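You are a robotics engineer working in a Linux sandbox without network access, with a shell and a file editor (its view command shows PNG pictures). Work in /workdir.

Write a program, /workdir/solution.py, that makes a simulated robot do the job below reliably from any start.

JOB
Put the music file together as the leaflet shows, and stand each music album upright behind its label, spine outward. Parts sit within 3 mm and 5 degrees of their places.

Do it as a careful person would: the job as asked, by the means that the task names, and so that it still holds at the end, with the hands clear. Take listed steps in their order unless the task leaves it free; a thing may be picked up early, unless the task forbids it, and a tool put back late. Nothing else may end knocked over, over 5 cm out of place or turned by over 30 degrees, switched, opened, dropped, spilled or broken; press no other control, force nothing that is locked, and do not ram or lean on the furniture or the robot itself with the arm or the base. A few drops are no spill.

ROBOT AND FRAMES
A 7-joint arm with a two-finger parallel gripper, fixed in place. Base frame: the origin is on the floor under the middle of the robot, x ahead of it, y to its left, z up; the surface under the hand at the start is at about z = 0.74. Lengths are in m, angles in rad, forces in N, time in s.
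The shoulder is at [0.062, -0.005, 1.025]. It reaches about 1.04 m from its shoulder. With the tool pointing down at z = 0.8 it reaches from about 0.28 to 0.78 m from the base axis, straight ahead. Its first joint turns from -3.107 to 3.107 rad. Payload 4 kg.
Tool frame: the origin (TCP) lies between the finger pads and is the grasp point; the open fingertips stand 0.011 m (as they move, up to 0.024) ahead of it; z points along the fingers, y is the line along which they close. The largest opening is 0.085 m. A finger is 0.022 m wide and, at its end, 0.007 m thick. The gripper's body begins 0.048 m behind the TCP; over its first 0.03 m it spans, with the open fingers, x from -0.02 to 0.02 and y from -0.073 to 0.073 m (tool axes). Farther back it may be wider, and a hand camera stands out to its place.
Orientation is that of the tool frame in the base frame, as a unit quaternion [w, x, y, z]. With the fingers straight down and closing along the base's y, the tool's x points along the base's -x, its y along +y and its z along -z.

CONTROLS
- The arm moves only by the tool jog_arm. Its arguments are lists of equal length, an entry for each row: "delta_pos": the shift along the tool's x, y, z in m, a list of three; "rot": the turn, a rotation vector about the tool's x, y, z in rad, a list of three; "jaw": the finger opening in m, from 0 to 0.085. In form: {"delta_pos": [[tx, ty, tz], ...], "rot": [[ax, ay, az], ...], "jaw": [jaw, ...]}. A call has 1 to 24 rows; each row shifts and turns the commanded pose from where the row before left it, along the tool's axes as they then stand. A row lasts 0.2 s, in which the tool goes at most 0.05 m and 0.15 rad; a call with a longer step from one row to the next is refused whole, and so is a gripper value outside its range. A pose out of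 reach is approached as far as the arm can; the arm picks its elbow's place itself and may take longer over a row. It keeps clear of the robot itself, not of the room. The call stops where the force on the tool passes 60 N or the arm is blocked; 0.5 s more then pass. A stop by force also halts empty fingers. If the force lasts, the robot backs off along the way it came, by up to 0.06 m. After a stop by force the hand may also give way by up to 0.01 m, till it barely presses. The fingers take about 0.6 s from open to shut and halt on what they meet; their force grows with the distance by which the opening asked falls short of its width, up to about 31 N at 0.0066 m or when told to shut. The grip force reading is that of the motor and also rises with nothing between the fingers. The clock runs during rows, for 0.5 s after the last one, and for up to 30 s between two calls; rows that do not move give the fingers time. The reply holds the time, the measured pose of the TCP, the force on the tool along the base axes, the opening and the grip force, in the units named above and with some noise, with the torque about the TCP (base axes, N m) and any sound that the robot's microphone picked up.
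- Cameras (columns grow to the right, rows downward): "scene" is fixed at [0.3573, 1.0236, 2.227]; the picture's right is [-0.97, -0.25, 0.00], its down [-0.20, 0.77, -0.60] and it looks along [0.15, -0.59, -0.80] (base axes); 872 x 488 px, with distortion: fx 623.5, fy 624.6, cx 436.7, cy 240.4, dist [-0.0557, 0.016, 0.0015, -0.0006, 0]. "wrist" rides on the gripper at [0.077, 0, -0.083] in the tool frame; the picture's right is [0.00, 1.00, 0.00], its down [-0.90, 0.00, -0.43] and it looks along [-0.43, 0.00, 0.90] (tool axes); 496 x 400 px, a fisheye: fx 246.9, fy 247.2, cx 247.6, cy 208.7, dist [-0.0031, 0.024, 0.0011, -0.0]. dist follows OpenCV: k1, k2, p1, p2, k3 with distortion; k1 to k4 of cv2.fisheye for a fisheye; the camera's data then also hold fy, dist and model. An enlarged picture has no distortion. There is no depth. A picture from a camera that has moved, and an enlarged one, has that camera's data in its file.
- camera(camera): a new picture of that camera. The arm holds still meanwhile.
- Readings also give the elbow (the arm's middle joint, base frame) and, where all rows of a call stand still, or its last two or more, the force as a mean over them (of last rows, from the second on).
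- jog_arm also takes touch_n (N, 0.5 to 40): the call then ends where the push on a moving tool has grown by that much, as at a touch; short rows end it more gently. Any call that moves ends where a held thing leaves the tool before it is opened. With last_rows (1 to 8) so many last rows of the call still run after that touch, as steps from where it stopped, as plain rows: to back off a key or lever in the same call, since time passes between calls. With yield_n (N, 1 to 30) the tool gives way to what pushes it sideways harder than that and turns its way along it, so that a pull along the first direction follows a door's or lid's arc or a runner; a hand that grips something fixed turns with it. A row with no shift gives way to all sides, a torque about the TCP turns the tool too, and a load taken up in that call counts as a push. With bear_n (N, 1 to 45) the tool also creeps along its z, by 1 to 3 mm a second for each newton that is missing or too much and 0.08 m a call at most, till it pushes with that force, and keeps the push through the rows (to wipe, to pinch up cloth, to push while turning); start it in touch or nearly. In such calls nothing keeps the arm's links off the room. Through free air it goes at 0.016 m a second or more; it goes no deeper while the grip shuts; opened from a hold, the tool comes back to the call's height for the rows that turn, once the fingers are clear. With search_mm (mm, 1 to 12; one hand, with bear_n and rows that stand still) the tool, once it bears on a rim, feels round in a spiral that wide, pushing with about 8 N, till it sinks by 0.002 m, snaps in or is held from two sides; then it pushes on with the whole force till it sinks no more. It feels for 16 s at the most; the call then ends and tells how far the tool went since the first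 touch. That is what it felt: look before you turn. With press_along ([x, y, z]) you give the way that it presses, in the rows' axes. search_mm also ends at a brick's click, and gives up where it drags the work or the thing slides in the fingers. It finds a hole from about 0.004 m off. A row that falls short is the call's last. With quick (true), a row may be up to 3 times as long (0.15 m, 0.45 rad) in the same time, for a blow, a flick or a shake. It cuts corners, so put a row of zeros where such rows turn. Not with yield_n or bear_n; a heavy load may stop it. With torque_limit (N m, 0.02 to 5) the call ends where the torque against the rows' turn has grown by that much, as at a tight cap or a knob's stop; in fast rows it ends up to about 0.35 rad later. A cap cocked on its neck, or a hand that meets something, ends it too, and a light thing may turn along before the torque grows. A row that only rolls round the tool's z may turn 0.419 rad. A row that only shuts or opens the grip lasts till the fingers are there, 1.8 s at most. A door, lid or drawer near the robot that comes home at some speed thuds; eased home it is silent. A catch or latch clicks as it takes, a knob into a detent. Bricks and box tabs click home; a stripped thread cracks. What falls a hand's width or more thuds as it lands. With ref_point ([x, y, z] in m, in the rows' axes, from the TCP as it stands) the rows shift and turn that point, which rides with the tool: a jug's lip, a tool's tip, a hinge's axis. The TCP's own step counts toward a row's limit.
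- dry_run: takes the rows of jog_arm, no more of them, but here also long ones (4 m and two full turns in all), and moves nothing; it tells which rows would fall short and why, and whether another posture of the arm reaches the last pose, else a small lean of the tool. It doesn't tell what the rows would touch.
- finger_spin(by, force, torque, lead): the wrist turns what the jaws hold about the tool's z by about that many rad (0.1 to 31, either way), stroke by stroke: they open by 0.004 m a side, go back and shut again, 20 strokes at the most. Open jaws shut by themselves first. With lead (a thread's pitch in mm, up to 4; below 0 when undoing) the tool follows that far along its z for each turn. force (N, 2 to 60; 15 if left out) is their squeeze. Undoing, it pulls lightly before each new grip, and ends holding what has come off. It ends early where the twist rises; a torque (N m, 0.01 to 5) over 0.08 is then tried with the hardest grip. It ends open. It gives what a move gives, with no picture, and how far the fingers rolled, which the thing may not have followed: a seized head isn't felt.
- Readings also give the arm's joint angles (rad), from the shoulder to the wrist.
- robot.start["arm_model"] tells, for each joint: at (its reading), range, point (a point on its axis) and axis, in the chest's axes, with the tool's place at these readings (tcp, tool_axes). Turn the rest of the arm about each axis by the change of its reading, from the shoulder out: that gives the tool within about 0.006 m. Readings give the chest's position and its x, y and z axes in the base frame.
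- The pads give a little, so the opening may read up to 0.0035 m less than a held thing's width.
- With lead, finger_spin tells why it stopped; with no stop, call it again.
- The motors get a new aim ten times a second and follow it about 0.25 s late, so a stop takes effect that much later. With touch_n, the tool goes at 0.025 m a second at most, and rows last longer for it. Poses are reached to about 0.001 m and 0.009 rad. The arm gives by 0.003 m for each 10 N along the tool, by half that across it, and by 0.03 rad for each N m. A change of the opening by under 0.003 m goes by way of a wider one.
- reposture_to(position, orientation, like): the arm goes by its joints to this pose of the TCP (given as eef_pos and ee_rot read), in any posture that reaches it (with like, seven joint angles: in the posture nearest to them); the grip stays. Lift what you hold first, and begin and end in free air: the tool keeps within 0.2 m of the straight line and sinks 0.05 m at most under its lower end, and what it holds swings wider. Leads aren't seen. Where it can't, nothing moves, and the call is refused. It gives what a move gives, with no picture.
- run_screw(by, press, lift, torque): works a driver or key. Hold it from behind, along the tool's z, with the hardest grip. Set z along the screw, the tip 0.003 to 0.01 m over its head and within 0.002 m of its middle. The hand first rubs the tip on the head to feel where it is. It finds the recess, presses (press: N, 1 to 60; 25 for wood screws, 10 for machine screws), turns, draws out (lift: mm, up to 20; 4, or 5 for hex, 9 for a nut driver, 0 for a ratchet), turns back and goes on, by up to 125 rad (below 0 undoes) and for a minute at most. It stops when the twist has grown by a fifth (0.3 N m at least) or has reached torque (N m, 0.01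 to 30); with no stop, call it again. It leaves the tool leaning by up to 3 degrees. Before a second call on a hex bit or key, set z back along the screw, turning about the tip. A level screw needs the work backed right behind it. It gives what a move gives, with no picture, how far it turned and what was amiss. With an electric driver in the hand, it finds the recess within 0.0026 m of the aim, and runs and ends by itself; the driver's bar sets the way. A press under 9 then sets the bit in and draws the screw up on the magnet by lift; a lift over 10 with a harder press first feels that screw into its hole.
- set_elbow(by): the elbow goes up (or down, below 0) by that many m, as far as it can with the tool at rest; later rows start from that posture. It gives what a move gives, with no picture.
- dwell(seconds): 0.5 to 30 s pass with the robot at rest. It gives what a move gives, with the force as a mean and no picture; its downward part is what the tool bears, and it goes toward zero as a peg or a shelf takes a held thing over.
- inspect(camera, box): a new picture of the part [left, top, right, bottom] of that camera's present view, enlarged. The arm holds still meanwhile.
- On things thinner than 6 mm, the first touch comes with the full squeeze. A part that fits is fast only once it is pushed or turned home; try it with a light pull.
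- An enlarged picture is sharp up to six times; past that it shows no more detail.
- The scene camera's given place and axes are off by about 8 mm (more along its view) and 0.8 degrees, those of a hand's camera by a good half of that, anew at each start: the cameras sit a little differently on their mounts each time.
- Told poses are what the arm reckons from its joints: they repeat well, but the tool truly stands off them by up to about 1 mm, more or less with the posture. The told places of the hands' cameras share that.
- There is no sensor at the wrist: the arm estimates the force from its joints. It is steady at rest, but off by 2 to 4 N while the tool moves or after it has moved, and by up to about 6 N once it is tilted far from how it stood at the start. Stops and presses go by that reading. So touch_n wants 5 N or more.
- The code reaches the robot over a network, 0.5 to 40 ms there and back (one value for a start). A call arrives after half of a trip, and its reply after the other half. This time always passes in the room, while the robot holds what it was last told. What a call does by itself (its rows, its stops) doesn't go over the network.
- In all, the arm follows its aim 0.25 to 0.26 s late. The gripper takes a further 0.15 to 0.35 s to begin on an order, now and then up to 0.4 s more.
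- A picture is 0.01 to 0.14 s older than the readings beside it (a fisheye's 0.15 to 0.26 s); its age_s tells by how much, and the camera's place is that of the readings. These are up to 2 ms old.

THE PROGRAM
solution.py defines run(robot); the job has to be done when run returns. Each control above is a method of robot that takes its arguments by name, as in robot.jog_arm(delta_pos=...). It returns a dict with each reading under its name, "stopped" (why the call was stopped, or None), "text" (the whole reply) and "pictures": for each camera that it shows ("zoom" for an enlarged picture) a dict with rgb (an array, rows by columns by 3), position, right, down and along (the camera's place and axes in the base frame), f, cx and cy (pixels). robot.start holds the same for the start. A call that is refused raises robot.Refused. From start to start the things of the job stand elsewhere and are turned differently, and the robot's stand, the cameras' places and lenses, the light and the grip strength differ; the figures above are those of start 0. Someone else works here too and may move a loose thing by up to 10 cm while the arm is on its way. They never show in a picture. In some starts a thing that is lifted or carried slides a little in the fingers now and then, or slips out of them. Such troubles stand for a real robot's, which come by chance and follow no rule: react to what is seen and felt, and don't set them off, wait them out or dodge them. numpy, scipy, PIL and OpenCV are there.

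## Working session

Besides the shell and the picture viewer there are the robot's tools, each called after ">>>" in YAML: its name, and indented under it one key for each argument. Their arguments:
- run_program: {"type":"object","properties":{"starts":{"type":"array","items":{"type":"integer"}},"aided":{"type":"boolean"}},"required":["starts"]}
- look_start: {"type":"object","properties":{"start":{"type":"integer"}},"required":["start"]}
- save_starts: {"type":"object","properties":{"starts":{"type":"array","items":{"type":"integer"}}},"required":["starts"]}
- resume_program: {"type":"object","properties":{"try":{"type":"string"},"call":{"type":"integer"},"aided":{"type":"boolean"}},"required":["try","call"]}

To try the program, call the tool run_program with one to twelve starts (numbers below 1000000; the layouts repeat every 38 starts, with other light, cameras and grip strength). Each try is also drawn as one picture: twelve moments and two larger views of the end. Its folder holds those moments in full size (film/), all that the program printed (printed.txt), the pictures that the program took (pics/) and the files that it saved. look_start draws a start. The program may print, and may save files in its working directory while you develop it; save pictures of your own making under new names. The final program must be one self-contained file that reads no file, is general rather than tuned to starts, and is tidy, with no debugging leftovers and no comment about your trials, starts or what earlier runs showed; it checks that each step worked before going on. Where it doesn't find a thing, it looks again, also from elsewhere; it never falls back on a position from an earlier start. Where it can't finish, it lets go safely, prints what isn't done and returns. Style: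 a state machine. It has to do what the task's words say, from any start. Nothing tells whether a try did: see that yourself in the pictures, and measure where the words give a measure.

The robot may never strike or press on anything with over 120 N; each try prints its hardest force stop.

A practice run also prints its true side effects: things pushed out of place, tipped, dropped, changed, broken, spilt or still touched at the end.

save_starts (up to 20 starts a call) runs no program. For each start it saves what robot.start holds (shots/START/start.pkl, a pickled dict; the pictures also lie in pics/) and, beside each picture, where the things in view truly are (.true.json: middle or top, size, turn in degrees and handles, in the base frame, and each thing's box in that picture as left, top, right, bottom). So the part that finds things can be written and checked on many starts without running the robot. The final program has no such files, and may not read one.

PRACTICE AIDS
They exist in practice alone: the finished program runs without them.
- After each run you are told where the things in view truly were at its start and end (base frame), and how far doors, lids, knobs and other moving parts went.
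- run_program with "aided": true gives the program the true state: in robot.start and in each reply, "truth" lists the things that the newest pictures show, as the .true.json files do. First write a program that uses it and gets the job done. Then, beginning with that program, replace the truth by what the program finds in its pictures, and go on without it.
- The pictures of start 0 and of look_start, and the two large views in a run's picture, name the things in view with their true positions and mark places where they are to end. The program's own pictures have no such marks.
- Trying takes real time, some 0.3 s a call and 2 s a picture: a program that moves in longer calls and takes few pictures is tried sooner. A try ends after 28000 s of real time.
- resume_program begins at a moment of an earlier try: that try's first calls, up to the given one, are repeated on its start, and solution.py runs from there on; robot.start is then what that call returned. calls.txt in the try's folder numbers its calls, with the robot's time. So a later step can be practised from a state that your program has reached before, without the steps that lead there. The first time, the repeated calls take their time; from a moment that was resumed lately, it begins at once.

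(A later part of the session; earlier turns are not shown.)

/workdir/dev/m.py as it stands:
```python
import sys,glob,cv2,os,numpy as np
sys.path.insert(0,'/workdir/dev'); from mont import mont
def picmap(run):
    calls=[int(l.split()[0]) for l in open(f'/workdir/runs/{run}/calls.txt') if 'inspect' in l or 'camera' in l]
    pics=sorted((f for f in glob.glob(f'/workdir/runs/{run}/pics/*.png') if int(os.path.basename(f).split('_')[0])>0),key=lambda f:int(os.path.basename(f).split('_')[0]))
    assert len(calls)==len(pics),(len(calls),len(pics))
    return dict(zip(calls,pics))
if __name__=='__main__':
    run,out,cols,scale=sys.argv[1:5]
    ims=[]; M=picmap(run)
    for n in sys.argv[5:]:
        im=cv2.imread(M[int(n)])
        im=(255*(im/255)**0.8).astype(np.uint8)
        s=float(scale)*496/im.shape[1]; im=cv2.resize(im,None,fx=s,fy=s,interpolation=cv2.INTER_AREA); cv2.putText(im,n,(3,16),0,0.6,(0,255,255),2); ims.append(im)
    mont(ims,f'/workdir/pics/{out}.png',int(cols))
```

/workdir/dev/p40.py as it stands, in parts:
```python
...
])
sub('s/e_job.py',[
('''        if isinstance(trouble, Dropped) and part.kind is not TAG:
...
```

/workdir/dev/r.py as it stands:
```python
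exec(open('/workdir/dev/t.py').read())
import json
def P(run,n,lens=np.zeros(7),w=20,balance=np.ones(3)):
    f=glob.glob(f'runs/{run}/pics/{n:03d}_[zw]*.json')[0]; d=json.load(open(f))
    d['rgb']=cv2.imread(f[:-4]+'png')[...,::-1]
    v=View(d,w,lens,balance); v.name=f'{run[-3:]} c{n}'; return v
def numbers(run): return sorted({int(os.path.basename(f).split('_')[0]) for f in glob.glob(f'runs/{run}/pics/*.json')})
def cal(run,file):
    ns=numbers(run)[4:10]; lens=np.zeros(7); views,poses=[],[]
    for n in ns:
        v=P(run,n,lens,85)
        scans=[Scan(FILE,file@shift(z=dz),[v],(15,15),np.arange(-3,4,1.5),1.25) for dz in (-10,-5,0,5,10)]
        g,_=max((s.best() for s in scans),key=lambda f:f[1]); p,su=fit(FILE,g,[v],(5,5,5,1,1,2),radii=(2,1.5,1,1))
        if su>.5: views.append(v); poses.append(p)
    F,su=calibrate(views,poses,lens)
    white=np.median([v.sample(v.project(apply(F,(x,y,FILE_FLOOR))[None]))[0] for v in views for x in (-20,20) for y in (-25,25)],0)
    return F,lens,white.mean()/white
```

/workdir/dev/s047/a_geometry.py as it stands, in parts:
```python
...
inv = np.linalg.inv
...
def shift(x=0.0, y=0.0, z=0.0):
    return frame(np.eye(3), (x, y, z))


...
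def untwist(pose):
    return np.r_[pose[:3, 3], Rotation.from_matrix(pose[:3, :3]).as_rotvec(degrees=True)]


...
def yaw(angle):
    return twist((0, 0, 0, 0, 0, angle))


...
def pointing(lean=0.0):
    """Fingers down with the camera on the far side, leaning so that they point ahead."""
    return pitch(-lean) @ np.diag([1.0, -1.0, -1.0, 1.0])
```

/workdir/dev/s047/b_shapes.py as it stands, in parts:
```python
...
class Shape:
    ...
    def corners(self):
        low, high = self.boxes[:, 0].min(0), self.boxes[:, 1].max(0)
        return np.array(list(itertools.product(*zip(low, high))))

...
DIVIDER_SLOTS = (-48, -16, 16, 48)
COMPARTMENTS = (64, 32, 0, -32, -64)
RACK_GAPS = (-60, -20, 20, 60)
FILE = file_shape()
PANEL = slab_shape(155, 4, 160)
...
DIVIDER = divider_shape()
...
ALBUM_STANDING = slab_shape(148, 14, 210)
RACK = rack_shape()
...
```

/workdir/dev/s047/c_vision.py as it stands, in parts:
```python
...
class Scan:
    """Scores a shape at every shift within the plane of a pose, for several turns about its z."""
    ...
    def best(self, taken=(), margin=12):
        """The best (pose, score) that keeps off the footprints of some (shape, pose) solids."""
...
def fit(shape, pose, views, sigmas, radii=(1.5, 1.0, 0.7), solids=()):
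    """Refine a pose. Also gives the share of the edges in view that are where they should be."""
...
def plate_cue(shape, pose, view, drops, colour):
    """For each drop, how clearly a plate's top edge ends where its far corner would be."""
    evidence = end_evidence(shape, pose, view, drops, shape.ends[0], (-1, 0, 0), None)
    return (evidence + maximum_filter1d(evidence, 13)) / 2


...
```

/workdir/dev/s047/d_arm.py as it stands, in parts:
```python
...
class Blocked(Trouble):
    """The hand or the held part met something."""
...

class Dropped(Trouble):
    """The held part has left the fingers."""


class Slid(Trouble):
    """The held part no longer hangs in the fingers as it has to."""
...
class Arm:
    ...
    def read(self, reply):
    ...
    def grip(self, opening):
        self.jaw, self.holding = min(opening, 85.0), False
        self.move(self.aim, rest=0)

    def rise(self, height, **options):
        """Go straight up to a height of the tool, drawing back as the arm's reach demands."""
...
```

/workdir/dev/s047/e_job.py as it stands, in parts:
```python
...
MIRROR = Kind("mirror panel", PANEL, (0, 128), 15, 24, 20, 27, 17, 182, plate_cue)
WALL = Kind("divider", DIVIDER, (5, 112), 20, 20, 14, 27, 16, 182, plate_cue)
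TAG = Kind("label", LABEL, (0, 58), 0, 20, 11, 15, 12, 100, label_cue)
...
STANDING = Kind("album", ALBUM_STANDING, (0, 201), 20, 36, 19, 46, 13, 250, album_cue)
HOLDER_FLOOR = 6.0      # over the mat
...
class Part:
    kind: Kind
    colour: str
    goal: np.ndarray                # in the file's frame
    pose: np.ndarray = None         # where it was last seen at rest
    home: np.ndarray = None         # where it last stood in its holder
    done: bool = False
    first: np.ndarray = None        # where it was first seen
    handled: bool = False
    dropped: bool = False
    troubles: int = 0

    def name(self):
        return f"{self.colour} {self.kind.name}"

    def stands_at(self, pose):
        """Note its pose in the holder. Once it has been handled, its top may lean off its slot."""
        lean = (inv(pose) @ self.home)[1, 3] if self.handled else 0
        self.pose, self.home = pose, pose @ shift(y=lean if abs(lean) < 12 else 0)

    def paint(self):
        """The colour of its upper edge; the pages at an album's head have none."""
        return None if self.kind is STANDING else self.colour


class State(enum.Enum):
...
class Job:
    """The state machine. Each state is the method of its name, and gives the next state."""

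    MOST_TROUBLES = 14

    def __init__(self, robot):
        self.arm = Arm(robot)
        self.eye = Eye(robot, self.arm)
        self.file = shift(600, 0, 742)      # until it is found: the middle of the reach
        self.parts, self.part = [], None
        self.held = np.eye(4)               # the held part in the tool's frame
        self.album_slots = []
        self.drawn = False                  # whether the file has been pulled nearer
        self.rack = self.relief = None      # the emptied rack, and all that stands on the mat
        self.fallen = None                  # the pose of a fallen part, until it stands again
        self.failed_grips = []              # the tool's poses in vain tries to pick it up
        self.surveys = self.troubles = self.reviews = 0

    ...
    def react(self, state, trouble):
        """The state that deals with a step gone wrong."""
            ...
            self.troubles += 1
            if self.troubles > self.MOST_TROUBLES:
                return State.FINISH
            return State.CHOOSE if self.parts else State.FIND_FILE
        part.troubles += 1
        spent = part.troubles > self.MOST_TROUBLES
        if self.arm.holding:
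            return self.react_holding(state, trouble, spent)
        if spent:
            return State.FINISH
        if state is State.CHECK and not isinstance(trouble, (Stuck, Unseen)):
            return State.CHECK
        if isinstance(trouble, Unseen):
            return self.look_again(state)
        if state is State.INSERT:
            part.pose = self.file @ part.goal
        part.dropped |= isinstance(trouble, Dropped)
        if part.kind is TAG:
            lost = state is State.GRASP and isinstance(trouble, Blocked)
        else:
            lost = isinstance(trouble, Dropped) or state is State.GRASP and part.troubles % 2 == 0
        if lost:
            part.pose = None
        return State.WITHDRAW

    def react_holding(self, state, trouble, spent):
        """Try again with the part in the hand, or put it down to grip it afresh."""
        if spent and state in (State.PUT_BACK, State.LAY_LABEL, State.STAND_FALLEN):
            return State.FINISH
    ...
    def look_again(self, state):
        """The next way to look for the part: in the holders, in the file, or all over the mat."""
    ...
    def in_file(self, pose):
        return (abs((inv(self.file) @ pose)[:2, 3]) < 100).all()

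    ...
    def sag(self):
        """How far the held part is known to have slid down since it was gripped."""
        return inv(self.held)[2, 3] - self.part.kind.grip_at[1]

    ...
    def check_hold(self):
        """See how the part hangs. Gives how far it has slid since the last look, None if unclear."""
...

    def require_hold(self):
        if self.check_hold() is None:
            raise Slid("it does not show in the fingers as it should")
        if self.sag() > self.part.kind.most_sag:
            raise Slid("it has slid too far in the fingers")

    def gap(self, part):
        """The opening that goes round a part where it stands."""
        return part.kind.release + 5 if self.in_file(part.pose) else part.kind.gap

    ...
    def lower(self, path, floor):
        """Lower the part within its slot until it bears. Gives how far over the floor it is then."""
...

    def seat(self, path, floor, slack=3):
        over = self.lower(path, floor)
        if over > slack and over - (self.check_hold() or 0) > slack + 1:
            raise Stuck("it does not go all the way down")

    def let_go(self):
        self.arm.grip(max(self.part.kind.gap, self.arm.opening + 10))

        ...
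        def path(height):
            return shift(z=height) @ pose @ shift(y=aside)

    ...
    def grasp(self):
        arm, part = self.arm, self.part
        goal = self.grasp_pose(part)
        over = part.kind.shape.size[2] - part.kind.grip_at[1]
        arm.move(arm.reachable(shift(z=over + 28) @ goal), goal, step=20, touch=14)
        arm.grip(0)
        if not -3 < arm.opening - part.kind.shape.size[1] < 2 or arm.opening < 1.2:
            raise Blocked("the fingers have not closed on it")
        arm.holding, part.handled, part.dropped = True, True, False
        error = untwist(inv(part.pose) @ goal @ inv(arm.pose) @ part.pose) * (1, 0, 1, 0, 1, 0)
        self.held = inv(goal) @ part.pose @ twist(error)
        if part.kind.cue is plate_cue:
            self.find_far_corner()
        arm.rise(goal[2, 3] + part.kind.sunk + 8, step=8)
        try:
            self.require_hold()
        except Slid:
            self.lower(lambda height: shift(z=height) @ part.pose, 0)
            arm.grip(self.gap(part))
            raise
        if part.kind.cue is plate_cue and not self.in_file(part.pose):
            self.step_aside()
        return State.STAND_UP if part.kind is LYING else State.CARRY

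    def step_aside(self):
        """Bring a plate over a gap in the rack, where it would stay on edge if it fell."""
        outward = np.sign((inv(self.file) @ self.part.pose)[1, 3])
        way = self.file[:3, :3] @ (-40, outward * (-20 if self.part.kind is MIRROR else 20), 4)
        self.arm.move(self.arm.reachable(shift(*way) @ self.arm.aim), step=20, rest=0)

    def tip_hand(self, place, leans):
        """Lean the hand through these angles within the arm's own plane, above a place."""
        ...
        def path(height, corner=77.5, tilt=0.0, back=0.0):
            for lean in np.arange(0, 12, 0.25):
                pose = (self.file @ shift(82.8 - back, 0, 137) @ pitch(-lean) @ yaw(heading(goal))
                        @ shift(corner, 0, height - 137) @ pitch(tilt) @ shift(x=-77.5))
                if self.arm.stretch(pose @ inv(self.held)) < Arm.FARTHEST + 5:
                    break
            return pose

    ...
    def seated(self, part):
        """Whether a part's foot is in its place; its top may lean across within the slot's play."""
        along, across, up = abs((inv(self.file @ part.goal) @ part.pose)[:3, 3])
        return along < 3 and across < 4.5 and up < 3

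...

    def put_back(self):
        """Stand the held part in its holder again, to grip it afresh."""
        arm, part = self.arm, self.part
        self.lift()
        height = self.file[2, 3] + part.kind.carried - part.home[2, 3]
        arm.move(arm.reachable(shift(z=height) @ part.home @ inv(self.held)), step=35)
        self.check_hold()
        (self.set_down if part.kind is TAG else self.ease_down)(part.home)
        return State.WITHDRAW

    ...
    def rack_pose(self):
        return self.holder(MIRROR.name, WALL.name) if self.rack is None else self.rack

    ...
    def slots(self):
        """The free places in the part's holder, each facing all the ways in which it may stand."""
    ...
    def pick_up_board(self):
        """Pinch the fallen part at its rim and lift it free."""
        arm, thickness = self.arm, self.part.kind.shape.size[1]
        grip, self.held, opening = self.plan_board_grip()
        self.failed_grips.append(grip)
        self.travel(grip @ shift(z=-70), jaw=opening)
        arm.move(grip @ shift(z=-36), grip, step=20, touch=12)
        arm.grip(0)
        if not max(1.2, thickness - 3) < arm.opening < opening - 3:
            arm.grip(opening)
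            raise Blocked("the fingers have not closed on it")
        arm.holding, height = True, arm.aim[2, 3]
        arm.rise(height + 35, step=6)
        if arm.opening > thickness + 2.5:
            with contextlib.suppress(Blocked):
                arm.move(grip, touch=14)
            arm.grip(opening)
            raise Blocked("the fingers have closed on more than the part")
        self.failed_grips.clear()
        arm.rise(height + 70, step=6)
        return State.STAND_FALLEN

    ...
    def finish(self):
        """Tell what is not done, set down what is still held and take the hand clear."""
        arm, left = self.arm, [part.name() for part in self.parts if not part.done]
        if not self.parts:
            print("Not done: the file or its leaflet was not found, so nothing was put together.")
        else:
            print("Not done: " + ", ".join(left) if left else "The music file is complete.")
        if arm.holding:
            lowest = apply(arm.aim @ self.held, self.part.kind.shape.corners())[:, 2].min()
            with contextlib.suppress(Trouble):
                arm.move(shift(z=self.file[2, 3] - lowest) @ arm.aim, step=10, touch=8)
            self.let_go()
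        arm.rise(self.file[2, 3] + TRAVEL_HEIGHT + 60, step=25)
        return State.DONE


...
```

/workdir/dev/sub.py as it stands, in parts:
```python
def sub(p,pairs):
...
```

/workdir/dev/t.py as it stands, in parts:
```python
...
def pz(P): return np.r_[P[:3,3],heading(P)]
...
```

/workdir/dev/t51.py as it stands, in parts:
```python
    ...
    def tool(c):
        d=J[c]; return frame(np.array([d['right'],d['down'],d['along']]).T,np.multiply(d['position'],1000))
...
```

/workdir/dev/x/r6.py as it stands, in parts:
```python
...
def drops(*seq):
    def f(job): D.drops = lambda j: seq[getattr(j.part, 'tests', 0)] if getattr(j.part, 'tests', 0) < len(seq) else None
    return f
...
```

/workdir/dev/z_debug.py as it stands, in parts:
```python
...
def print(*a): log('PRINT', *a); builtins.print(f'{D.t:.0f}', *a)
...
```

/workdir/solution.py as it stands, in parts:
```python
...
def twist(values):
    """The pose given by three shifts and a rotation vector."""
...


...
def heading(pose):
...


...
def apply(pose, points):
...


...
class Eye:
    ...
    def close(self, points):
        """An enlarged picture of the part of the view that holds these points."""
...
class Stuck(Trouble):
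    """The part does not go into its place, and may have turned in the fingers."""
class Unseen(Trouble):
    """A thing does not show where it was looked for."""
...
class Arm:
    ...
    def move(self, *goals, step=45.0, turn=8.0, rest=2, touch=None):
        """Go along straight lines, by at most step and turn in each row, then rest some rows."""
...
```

View /workdir/pics/a149.png

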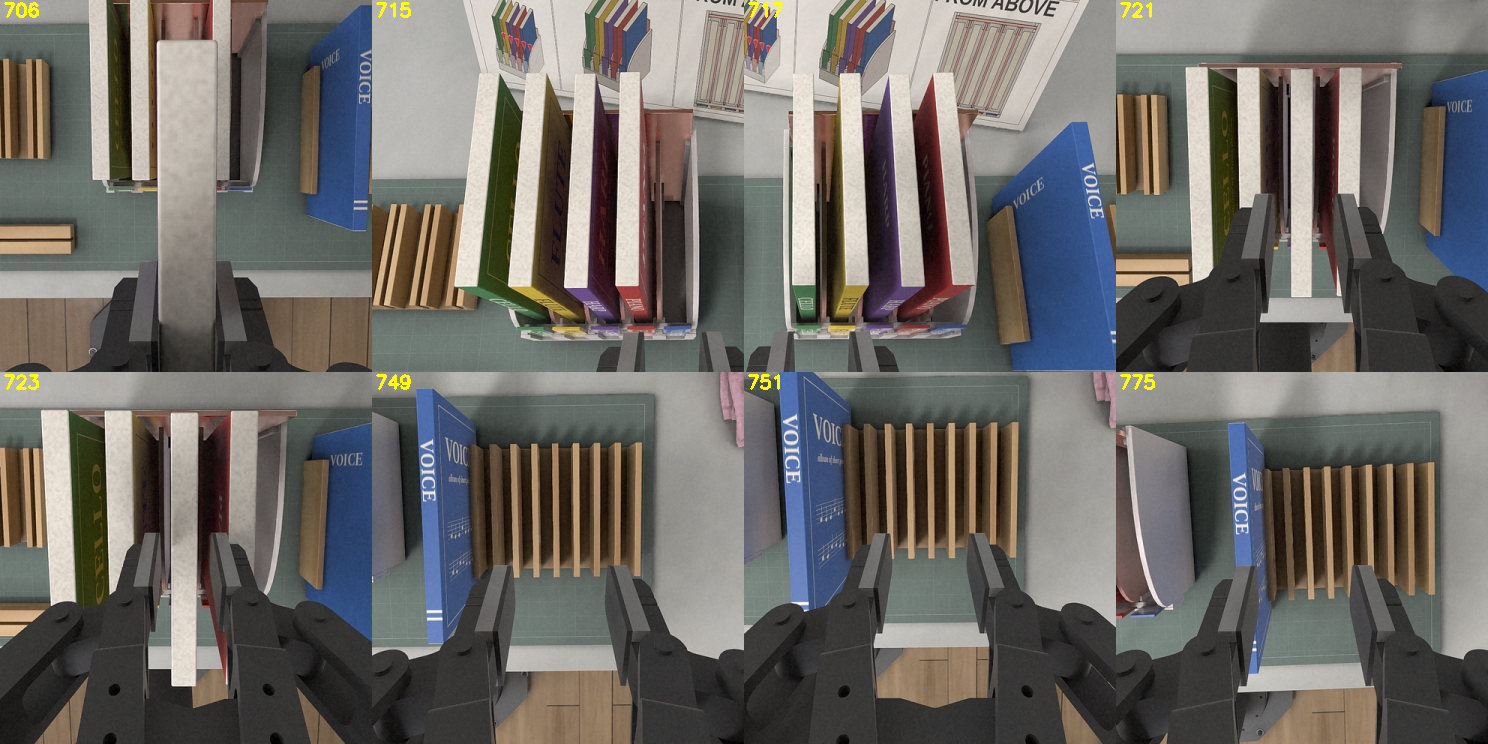

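```bash
cd /workdir; cat > dev/v47.py <<'E'
exec(open('/workdir/dev/r.py').read())
from m import picmap
def num(run,c): return int(os.path.basename(picmap(run)[c]).split('_')[0])
run='047_start149'
F,lens,bal=cal(run,shift(624,-50,742)); print(pz(F),lens)
views=[P(run,num(run,c),lens,19,bal) for c in (715,717)]
sol=[(ALBUM_STANDING,F@shift(1.4,y,12)) for y in (64,32,-32)]+[(DIVIDER,F@shift(1.5,y,12)) for y in DIVIDER_SLOTS]+[(PANEL,F@shift(82.8,0,12)@yaw(90))]
F2,su=fit(FILE,F,views,(2,2,.3,0,0,1),solids=sol+[(ALBUM_STANDING,F@shift(1.4,0,12))]); print('file',pz(F2),su)
for FF in (F,F2):
  goal=FF@shift(1.4,0,12); shape=ALBUM_STANDING
  scans=[Scan(shape,goal@shift(z=dz),views,(4,14),(-2,-1,0,1,2),.75,None,sol) for dz in (0,3,7,12,18,26)]
  for g,sc in sorted((s.best() for s in scans),key=lambda f:-f[1])[:3]:
    p,su=fit(shape,g,views,(2,2,2,0,.5,1),radii=(1,.8),solids=sol); print(untwist(inv(goal)@p),su,sc)
for c in (721,723):
    v=P(run,num(run,c),lens,24,bal)
    p,sc=Scan(shape,goal,[v],(22,14),np.arange(-6,6.1,.75),.5,None).best(); p,su=fit(shape,p,[v],(1,1,0,0,0,2),radii=(.8,.6)); print(c,untwist(inv(goal)@p),su,sc)
E
time python3 dev/v47.py
```

```text
[623.21 -49.7  747.1    0.1 ] [-1.89 -0.14 -3.57  0.2  -0.24  0.24 -0.46]
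file [622.72 -49.58 747.51   0.02] 0.686084142394822
[-3.73 -1.61 -0.17 -0.    0.68  0.03] 0.9545454545454546 0.7657621502876282
[-1.   -1.65  0.18  0.   -0.02 -0.02] 0.8863636363636364 0.5785313844680786
[-2.8  -2.84  5.04  0.    0.17  0.14] 0.6590909090909091 0.4200637936592102
[-3.26 -1.73 -0.57  0.    0.68  0.12] 0.9659090909090909 0.7486849427223206
[ 0.07 -1.77 -0.13 -0.   -0.16  0.07] 0.8636363636363636 0.5571092963218689
[-8.16  4.83 26.77  0.01  0.74 -1.82] 0.4659090909090909 0.4163237512111664
721 [-0.19 -2.24  0.    0.    0.   -0.02] 1.0 0.882725179195404
723 [-0.86 -2.06  0.    0.    0.   -0.05] 0.9705882352941176 0.591606616973877
real	0m6.644s
user	0m6.324s
sys	0m0.205s
```

```bash
cd /workdir; sed -n '/^def rack_shape/,/^def /p' dev/s/b_shapes.py; grep -n "DIVIDER = " dev/s/b_shapes.py; sed -n '/^def plate_cue/,/^def /p' dev/s/c_vision.py; sed -n '/^class Eye/,$p' dev/s/d_arm.py; cat > dev/v48.py <<'E'
exec(open('/workdir/dev/r.py').read())
from m import picmap
def num(run,c): return int(os.path.basename(picmap(run)[c]).split('_')[0])
run='047_start154'
F,lens,bal=cal(run,shift(574,50,742)); print(pz(F),lens)
for cs in ((129,131,137,140),(176,178,184,187,208,211)):
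  for c in cs:
    v=P(run,num(run,c),lens,3,bal)
    held=inv(shift(5,0,112)@pointing(20)); drops=np.arange(-14,45,.2)
    s=plate_cue(DIVIDER,v.tool@held,v,drops,'pink'); print(c,'sag',drops[s.argmax()].round(1),s.max().round(2),'tool',v.tool[:3,3])
z=F[2,3]
guess=shift(585,309,z)
for c,ys,w in ((58,(388,349,309,269,229),24),(124,(349,309,269,229),20),(171,(309,269,229),20),(211,(269,229),3),(220,(269,229),20)):
    v=P(run,num(run,c),lens,w,bal)
    sol=[(DIVIDER if y<380 else PANEL,shift(585,y,z+6)) for y in ys]
    if c==211: sol.append((DIVIDER,v.tool@shift(z=0)@held))
    p,sc=Scan(RACK,guess,[v],(19,19),np.arange(-8,8.1,1),.75,None,sol).best()
    p2,su=fit(RACK,p,[v],(2,2,0,0,0,1),solids=sol); print(c,pz(p),sc,pz(p2),su)
E
time python3 dev/v48.py; grep -l "put_back\|insert (pink\|insert (copper\|carry (pink divider): it\|carry (copper mirror panel): it" runs/0[34]*/printed.txt
```

```text
def rack_shape():
    shape = Shape((120, 179.2, 31), pale=True)
    shape.block((-60, 60), (-89.6, 89.6), 6)
    for y, side in itertools.product(range(-80, 81, 40), (-1, 1)):
        shape.block((-60, 60), (y + 2.4 * side, y + 9.6 * side), 31, "xXyY", spacing=15)
    return shape


def book_block_shape():
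162:DIVIDER = divider_shape()
def plate_cue(shape, pose, view, drops, colour):
    """For each drop, how clearly a plate's top edge ends where its far corner would be."""
    evidence = end_evidence(shape, pose, view, drops, shape.ends[0], (-1, 0, 0), None)
    return (evidence + maximum_filter1d(evidence, 13)) / 2


def label_cue(shape, pose, view, drops, colour):
[573.98  50.07 745.9   -0.03] [ 0.12  0.82 -8.67 -0.14  0.22  0.34 -0.51]
129 sag -0.2 0.42 tool [590.37 347.51 863.55]
131 sag -0.2 0.47 tool [590.44 346.97 898.57]
137 sag 0.2 0.48 tool [ 550.62   97.24 1039.51]
140 sag -0.2 0.26 tool [556.69  98.21 979.21]
176 sag 2.6 0.48 tool [590.97 307.43 863.48]
178 sag 14.8 0.59 tool [590.39 307.24 898.87]
184 sag 14.2 0.65 tool [ 551.7     1.84 1050.83]
187 sag 9.6 0.7 tool [555.18   2.04 989.75]
208 sag 20.8 0.05 tool [581.41   1.55 887.97]
211 sag 14.8 0.58 tool [ 591.66  307.81 1050.54]
58 [585.   321.75 745.9    0.  ] 0.34341758489608765 [584.98 322.15 745.9   -0.01] 0.6228070175438597
124 [585.  307.5 745.9   0. ] 0.3654303550720215 [585.35 307.75 745.9   -0.13] 0.7794117647058824
171 [585.75 308.25 745.9    0.  ] 0.4588930904865265 [585.65 308.06 745.9   -0.18] 0.8761904761904762
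211 [582.75 322.5  745.9   -1.  ] 0.5836012959480286 [582.76 322.26 745.9   -0.75] 0.7898089171974523
220 [582.75 322.5  745.9   -1.  ] 0.4980985224246979 [582.61 322.79 745.9   -0.77] 0.6805555555555556
runs/032_start67/printed.txt
runs/037_start107/printed.txt
runs/039_start107/printed.txt
runs/042_start124/printed.txt
runs/042_start133/printed.txt
runs/043_start142/printed.txt
runs/043_start161/printed.txt
runs/047_start154/printed.txt
real	0m5.162s
user	0m5.332s
sys	0m0.171s
```

```bash
cd /workdir/dev; grep -h -A32 "^class Eye" s/*.py | head -60; python3 - <<'E'
from sub import sub
sub('s/d_arm.py',[('''class Dropped(Trouble):''','''class Crowded(Blocked):
    """The fingers have closed on more than the part."""


class Dropped(Trouble):''')])
sub('s/b_shapes.py',[('RACK_GAPS = (-60, -20, 20, 60)','RACK_SLOTS, RACK_GAPS = (-80, -40, 0, 40, 80), (-60, -20, 20, 60)'),
 ('itertools.product(range(-80, 81, 40), (-1, 1))','itertools.product(RACK_SLOTS, (-1, 1))')])
sub('s/e_job.py',[
('''    dropped: bool = False
''','''    dropped: bool = False
    filed: bool = False             # whether it was last let go of in the file
'''),
('''    MOST_TROUBLES = 14
''','''    MOST_TROUBLES, MOST_SHOVES = 14, 3
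'''),
('''self.surveys = self.troubles = self.reviews = 0''','''self.surveys = self.troubles = self.shoves = self.reviews = 0'''),
('''        if spent:
            return State.FINISH
        if state is State.CHECK''','''        leaning_on_another = isinstance(trouble, Crowded) and part.kind is WALL and not part.filed
        self.shoves += leaning_on_another
        if spent or self.shoves > self.MOST_SHOVES:
            self.let_go()
            return State.FINISH
        if state is State.CHECK'''),
('''            part.pose = self.file @ part.goal
        part.dropped |= isinstance(trouble, Dropped)
        if part.kind is TAG:
            lost = state is State.GRASP and isinstance(trouble, Blocked)
        else:
            lost = isinstance(trouble, Dropped) or state is State.GRASP and part.troubles % 2 == 0
''','''            part.pose, part.filed = self.file @ part.goal, not isinstance(trouble, Dropped)
        fallen = isinstance(trouble, Dropped) or leaning_on_another and part.handled
        part.dropped |= fallen
        if part.kind is TAG:
            lost = state is State.GRASP and isinstance(trouble, Blocked)
        else:
            lost = fallen or state is State.GRASP and part.troubles % 2 == 0
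'''),
('''        part.pose = None
        if part.home is None or state in (State.SEARCH_LABEL, State.SEARCH_BOARD):
            return State.SURVEY
''','''        part.pose = None
        if part.filed and part.kind is not TAG and (state is not State.CHECK or part.troubles % 4):
            return State.CHECK
        if part.home is None or state in (State.SEARCH_LABEL, State.SEARCH_BOARD):
            return State.SURVEY
'''),
('''    def require_hold(self):
        if self.check_hold() is None:
            raise Slid("it does not show in the fingers as it should")
        if self.sag() > self.part.kind.most_sag:''','''    def require_hold(self, most_sag):
        if self.check_hold() is None:
            raise Slid("it does not show in the fingers as it should")
        if self.sag() > most_sag:'''),
('''    def seat(self, path, floor, slack=3):''','''    def seat(self, path, floor, slack=7):'''),
('''        if not -3 < arm.opening - part.kind.shape.size[1] < 2 or arm.opening < 1.2:
            raise Blocked("the fingers have not closed on it")
        arm.holding, part.handled, part.dropped = True, True, False
''','''        if arm.opening > part.kind.shape.size[1] + 2:
            raise Crowded("the fingers have closed on more than the part")
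        if arm.opening < max(1.2, part.kind.shape.size[1] - 3):
            raise Blocked("the fingers have not closed on it")
        arm.holding, part.handled, part.dropped, part.filed = True, True, False, False
        in_rack = part.kind.cue is plate_cue and not self.in_file(part.pose)
'''),
('''            self.require_hold()
        except Slid:
            self.lower(lambda height: shift(z=height) @ part.pose, 0)
            arm.grip(self.gap(part))
            raise
        if part.kind.cue is plate_cue and not self.in_file(part.pose):
            self.step_aside()
''','''            self.require_hold(11 if in_rack and part.troubles < 6 else part.kind.most_sag)
        except Slid:
            self.lower(lambda height: shift(z=height) @ part.pose, 0)
            arm.grip(self.gap(part))
            part.filed = self.in_file(part.pose)
            raise
        if in_rack:
            self.step_aside()
'''),
('''        way = self.file[:3, :3] @ (-40, outward * (-20 if self.part.kind is MIRROR else 20), 4)
''','''        way = self.file[:3, :3] @ (-40, outward * (-20 if self.part.kind is MIRROR else 20), 4)
        if self.sag() > 2:      # its foot has to be clear of the slot first
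            self.arm.rise(self.arm.aim[2, 3] + 1.5 * self.sag(), step=8, rest=0)
'''),
('''        self.require_hold()
        return State.INSERT''','''        self.require_hold(kind.most_sag)
        return State.INSERT'''),
('''        part.pose = self.file @ part.goal
        arm.rise(part.pose''','''        part.pose, part.filed = self.file @ part.goal, True
        arm.rise(part.pose'''),
('''        """Whether a part's foot is in its place; its top may lean across within the slot's play."""
        along, across, up = abs((inv(self.file @ part.goal) @ part.pose)[:3, 3])
''','''        """Whether a part is in its place; its top may lean across within the slot's play."""
        level = shift(z=170 if part.kind is STANDING else 0)       # of an album, only the head shows well
        along, across, up = abs((inv(self.file @ part.goal @ level) @ part.pose @ level)[:3, 3])
'''),
('''    def put_back(self):''','''    def find_slot(self):
        """The rack is loose. If it has moved, the held plate's home is the nearest of its slots."""
        guess, solids = self.rack_pose(), self.solids()
        view = self.eye.close(apply(guess, RACK.corners()))
        rack, _ = Scan(RACK, guess, [view], (19, 19), np.arange(-8, 8.1, 1), 0.75, solids=solids).best()
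        rack, support = fit(RACK, rack, [view], (2, 2, 0, 0, 0, 1), solids=solids)
        home = inv(rack) @ self.part.home
        slot = min(RACK_SLOTS, key=lambda y: abs(y - home[1, 3]))
        if support > 0.72 and abs(slot - home[1, 3]) > 3:
            self.rack = rack
            self.part.home = rack @ shift(0, slot, HOLDER_FLOOR) @ yaw(180 * round(heading(home) / 180))

    def put_back(self):'''),
('''        self.check_hold()
        (self.set_down if''','''        self.check_hold()
        if part.kind.cue is plate_cue:
            self.find_slot()
        (self.set_down if'''),
('''            arm.grip(opening)
            raise Blocked("the fingers have closed on more than the part")
        self.failed_grips.clear()
''','''            arm.grip(opening)
            raise Crowded("the fingers have closed on more than the part")
        self.failed_grips.clear()
        self.part.filed = False
'''),
])
E
./build.sh final 2>&1 || (cd ..; dev/build.sh final); cd ..; python3 dev/lint.py; grep -n "def heading" -A4 solution.py; grep -n "RACK_SLOTS" solution.py
```

```text
class Eye:
    """Takes the hand camera's pictures."""

    def __init__(self, robot, arm):
        self.robot, self.arm = robot, arm
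        self.lens, self.balance = np.zeros(7), np.ones(3)
        self.first = self.view(robot.start["pictures"]["wrist"])

    def view(self, picture):
        return View(picture, self.arm.opening, self.lens, self.balance)

    def wide(self):
        return self.view(self.robot.camera(camera="wrist")["pictures"]["wrist"])

    def close(self, points):
        """An enlarged picture of the part of the view that holds these points."""
        pixels = self.first.project(apply(self.first.tool @ inv(self.arm.aim), points))
        size = np.array(self.first.image.shape[1::-1])
        low, high = np.clip(pixels.min(0) - 12, 0, size), np.clip(pixels.max(0) + 12, 0, size)
        half = np.clip((high - low).max(), 100, 300) / 2
        middle = np.clip((low + high) / 2, half, size - half)
        box = [int(value) for value in np.r_[middle - half, middle + half]]
        return self.view(self.robot.inspect(camera="wrist", box=box)["pictures"]["zoom"])


2179 solution.py
undefined set()
once []
attrs set()
long []
55:def heading(pose):
56-    return np.degrees(np.arctan2(pose[1, 0], pose[0, 0]))
57-
58-
59-def leaning(tool):
216:    for y, side in itertools.product(RACK_SLOTS, (-1, 1)):
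239:RACK_SLOTS, RACK_GAPS = (-80, -40, 0, 40, 80), (-60, -20, 20, 60)
1843:        slot = min(RACK_SLOTS, key=lambda y: abs(y - home[1, 3]))
```

```bash
cd /workdir/dev; python3 - <<'E'
from sub import sub
sub('s/e_job.py',[
('''        leaning_on_another = isinstance(trouble, Crowded) and part.kind is WALL and not part.filed
        self.shoves += leaning_on_another
        if spent or self.shoves > self.MOST_SHOVES:
            self.let_go()
            return State.FINISH
''','''        two_at_once = isinstance(trouble, Crowded) and state is State.GRASP and part.kind is WALL
        self.shoves += two_at_once
        if spent or self.shoves > self.MOST_SHOVES:
            return State.FINISH
'''),
('''self.file @ part.goal, not isinstance(trouble, Dropped)
        fallen = isinstance(trouble, Dropped) or leaning_on_another and part.handled
''','''self.file @ part.goal, True
        fallen = isinstance(trouble, Dropped) or two_at_once and part.handled
'''),
('''        if part.filed and part.kind is not TAG and (state is not State.CHECK or part.troubles % 4):
            return State.CHECK
''','''        just_lost = state in (State.WITHDRAW, State.LOCATE, State.REVIEW)
        if part.filed and part.kind is not TAG and (just_lost or state is State.CHECK and part.troubles % 3):
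            return State.CHECK
'''),
('''                arm.move(shift(z=self.file[2, 3] - lowest) @ arm.aim, step=10, touch=8)
            self.let_go()
''','''                arm.move(shift(z=self.file[2, 3] - lowest) @ arm.aim, step=10, touch=8)
        if arm.jaw == 0:
            self.let_go()
'''),
])
E
cd ..; dev/build.sh final; python3 dev/lint.py; cat > dev/v49.py <<'E'
exec(open('/workdir/dev/r.py').read())
from m import picmap
from types import SimpleNamespace as NS
def num(run,c): return int(os.path.basename(picmap(run)[c]).split('_')[0])
run='047_start154'
F,lens,bal=cal(run,shift(574,50,742)); z=F[2,3]
def job(c,held_i,w=3):
    v=P(run,num(run,c),lens,w,bal)
    j=Job.__new__(Job); j.file=F; j.rack=None; j.shoves=j.troubles=j.surveys=0; j.fallen=None
    j.parts=[Part(MIRROR if i==0 else WALL,'pink',shift(1.5,48,12)) for i in range(5)]
    for i,(p,y) in enumerate(zip(j.parts,(388,348,308,268,228))):
        p.pose=p.home=p.first=shift(585,y,z+6); p.done=i<held_i
    j.part=j.parts[held_i]; j.held=inv(shift(5,0,112+14)@pointing(20))
    j.arm=NS(holding=True,aim=v.tool); j.eye=NS(close=lambda pts:v); return j
j=job(211,2); j.find_slot(); print(pz(j.part.home))
j=job(131,1); j.find_slot(); print(pz(j.part.home),j.rack)
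j=job(178,2); j.find_slot(); print(pz(j.part.home),j.rack)
j=job(65,0); j.find_slot(); print(pz(j.part.home),j.rack)
j.arm.holding=False; j.part=j.parts[2]; j.part.handled=True
for k in range(5): print(j.react(State.GRASP,Crowded('x')),j.look_again(State.WITHDRAW))
j.shoves=0; j.part=Part(STANDING,'purple',shift(1.4,0,12),home=shift(),filed=True)
print(j.react(State.CHECK,Stuck('a')),j.react(State.GRASP,Blocked('b')),j.look_again(State.WITHDRAW),j.react(State.CHECK,Unseen('c')),j.react(State.CHECK,Unseen('c')),j.react(State.LOCATE,Unseen('c')))
j.part.pose=F@j.part.goal@twist([-3.73,-1.61,-.17,0,.68,0]); print(j.seated(j.part))
j.part.pose=F@j.part.goal@twist([-4,0,0,0,0,0]); print(j.seated(j.part))
E
python3 dev/v49.py; diff <(cat dev/s047/[a-e]_*.py) solution.py | head -190; cp -r dev/s dev/s048
```

```text
2180 solution.py
undefined set()
once []
attrs set()
long []
[582.76 322.26 751.9   -0.75]
[585.  348.  751.9   0. ] None
[585.  308.  751.9   0. ] None
[585.  388.  751.9   0. ] None
grasp (pink divider): x
State.WITHDRAW State.SEARCH_BOARD
grasp (pink divider): x
State.WITHDRAW State.SEARCH_BOARD
grasp (pink divider): x
State.WITHDRAW State.SEARCH_BOARD
grasp (pink divider): x
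State.FINISH State.SEARCH_BOARD
grasp (pink divider): x
State.FINISH State.SEARCH_BOARD
check (purple album): a
grasp (purple album): b
check (purple album): c
check (purple album): c
locate (purple album): c
State.WITHDRAW State.WITHDRAW State.CHECK State.SURVEY State.CHECK State.CHECK
True
False
216c216
<     for y, side in itertools.product(range(-80, 81, 40), (-1, 1)):
---
>     for y, side in itertools.product(RACK_SLOTS, (-1, 1)):
239c239
< RACK_GAPS = (-60, -20, 20, 60)
---
> RACK_SLOTS, RACK_GAPS = (-80, -40, 0, 40, 80), (-60, -20, 20, 60)
806a807,810
> class Crowded(Blocked):
>     """The fingers have closed on more than the part."""
> 
> 
1099a1104
>     filed: bool = False             # whether it was last let go of in the file
1146c1151
<     MOST_TROUBLES = 14
---
>     MOST_TROUBLES, MOST_SHOVES = 14, 3
1159c1164
<         self.surveys = self.troubles = self.reviews = 0
---
>         self.surveys = self.troubles = self.shoves = self.reviews = 0
1184c1189,1191
<         if spent:
---
>         two_at_once = isinstance(trouble, Crowded) and state is State.GRASP and part.kind is WALL
>         self.shoves += two_at_once
>         if spent or self.shoves > self.MOST_SHOVES:
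1191,1192c1198,1200
<             part.pose = self.file @ part.goal
<         part.dropped |= isinstance(trouble, Dropped)
---
>             part.pose, part.filed = self.file @ part.goal, True
>         fallen = isinstance(trouble, Dropped) or two_at_once and part.handled
>         part.dropped |= fallen
1196c1204
<             lost = isinstance(trouble, Dropped) or state is State.GRASP and part.troubles % 2 == 0
---
>             lost = fallen or state is State.GRASP and part.troubles % 2 == 0
1215a1224,1226
>         just_lost = state in (State.WITHDRAW, State.LOCATE, State.REVIEW)
>         if part.filed and part.kind is not TAG and (just_lost or state is State.CHECK and part.troubles % 3):
>             return State.CHECK
1329c1340
<     def require_hold(self):
---
>     def require_hold(self, most_sag):
1332c1343
<         if self.sag() > self.part.kind.most_sag:
---
>         if self.sag() > most_sag:
1390c1401
<     def seat(self, path, floor, slack=3):
---
>     def seat(self, path, floor, slack=7):
1609c1620,1622
<         if not -3 < arm.opening - part.kind.shape.size[1] < 2 or arm.opening < 1.2:
---
>         if arm.opening > part.kind.shape.size[1] + 2:
>             raise Crowded("the fingers have closed on more than the part")
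>         if arm.opening < max(1.2, part.kind.shape.size[1] - 3):
1611c1624,1625
<         arm.holding, part.handled, part.dropped = True, True, False
---
>         arm.holding, part.handled, part.dropped, part.filed = True, True, False, False
>         in_rack = part.kind.cue is plate_cue and not self.in_file(part.pose)
1618c1632
<             self.require_hold()
---
>             self.require_hold(11 if in_rack and part.troubles < 6 else part.kind.most_sag)
1621a1636
>             part.filed = self.in_file(part.pose)
1623c1638
<         if part.kind.cue is plate_cue and not self.in_file(part.pose):
---
>         if in_rack:
1630a1646,1647
>         if self.sag() > 2:      # its foot has to be clear of the slot first
>             self.arm.rise(self.arm.aim[2, 3] + 1.5 * self.sag(), step=8, rest=0)
1675c1692
<         self.require_hold()
---
>         self.require_hold(kind.most_sag)
1690c1707
<         part.pose = self.file @ part.goal
---
>         part.pose, part.filed = self.file @ part.goal, True
1796,1797c1813,1815
<         """Whether a part's foot is in its place; its top may lean across within the slot's play."""
<         along, across, up = abs((inv(self.file @ part.goal) @ part.pose)[:3, 3])
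---
>         """Whether a part is in its place; its top may lean across within the slot's play."""
>         level = shift(z=170 if part.kind is STANDING else 0)       # of an album, only the head shows well
>         along, across, up = abs((inv(self.file @ part.goal @ level) @ part.pose @ level)[:3, 3])
1817a1836,1847
>     def find_slot(self):
>         """The rack is loose. If it has moved, the held plate's home is the nearest of its slots."""
>         guess, solids = self.rack_pose(), self.solids()
>         view = self.eye.close(apply(guess, RACK.corners()))
>         rack, _ = Scan(RACK, guess, [view], (19, 19), np.arange(-8, 8.1, 1), 0.75, solids=solids).best()
>         rack, support = fit(RACK, rack, [view], (2, 2, 0, 0, 0, 1), solids=solids)
>         home = inv(rack) @ self.part.home
>         slot = min(RACK_SLOTS, key=lambda y: abs(y - home[1, 3]))
>         if support > 0.72 and abs(slot - home[1, 3]) > 3:
>             self.rack = rack
>             self.part.home = rack @ shift(0, slot, HOLDER_FLOOR) @ yaw(180 * round(heading(home) / 180))
> 
1824a1855,1856
>         if part.kind.cue is plate_cue:
>             self.find_slot()
1972c2004
<             raise Blocked("the fingers have closed on more than the part")
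---
>             raise Crowded("the fingers have closed on more than the part")
1973a2006
>         self.part.filed = False
2139a2173
>         if arm.jaw == 0:
```

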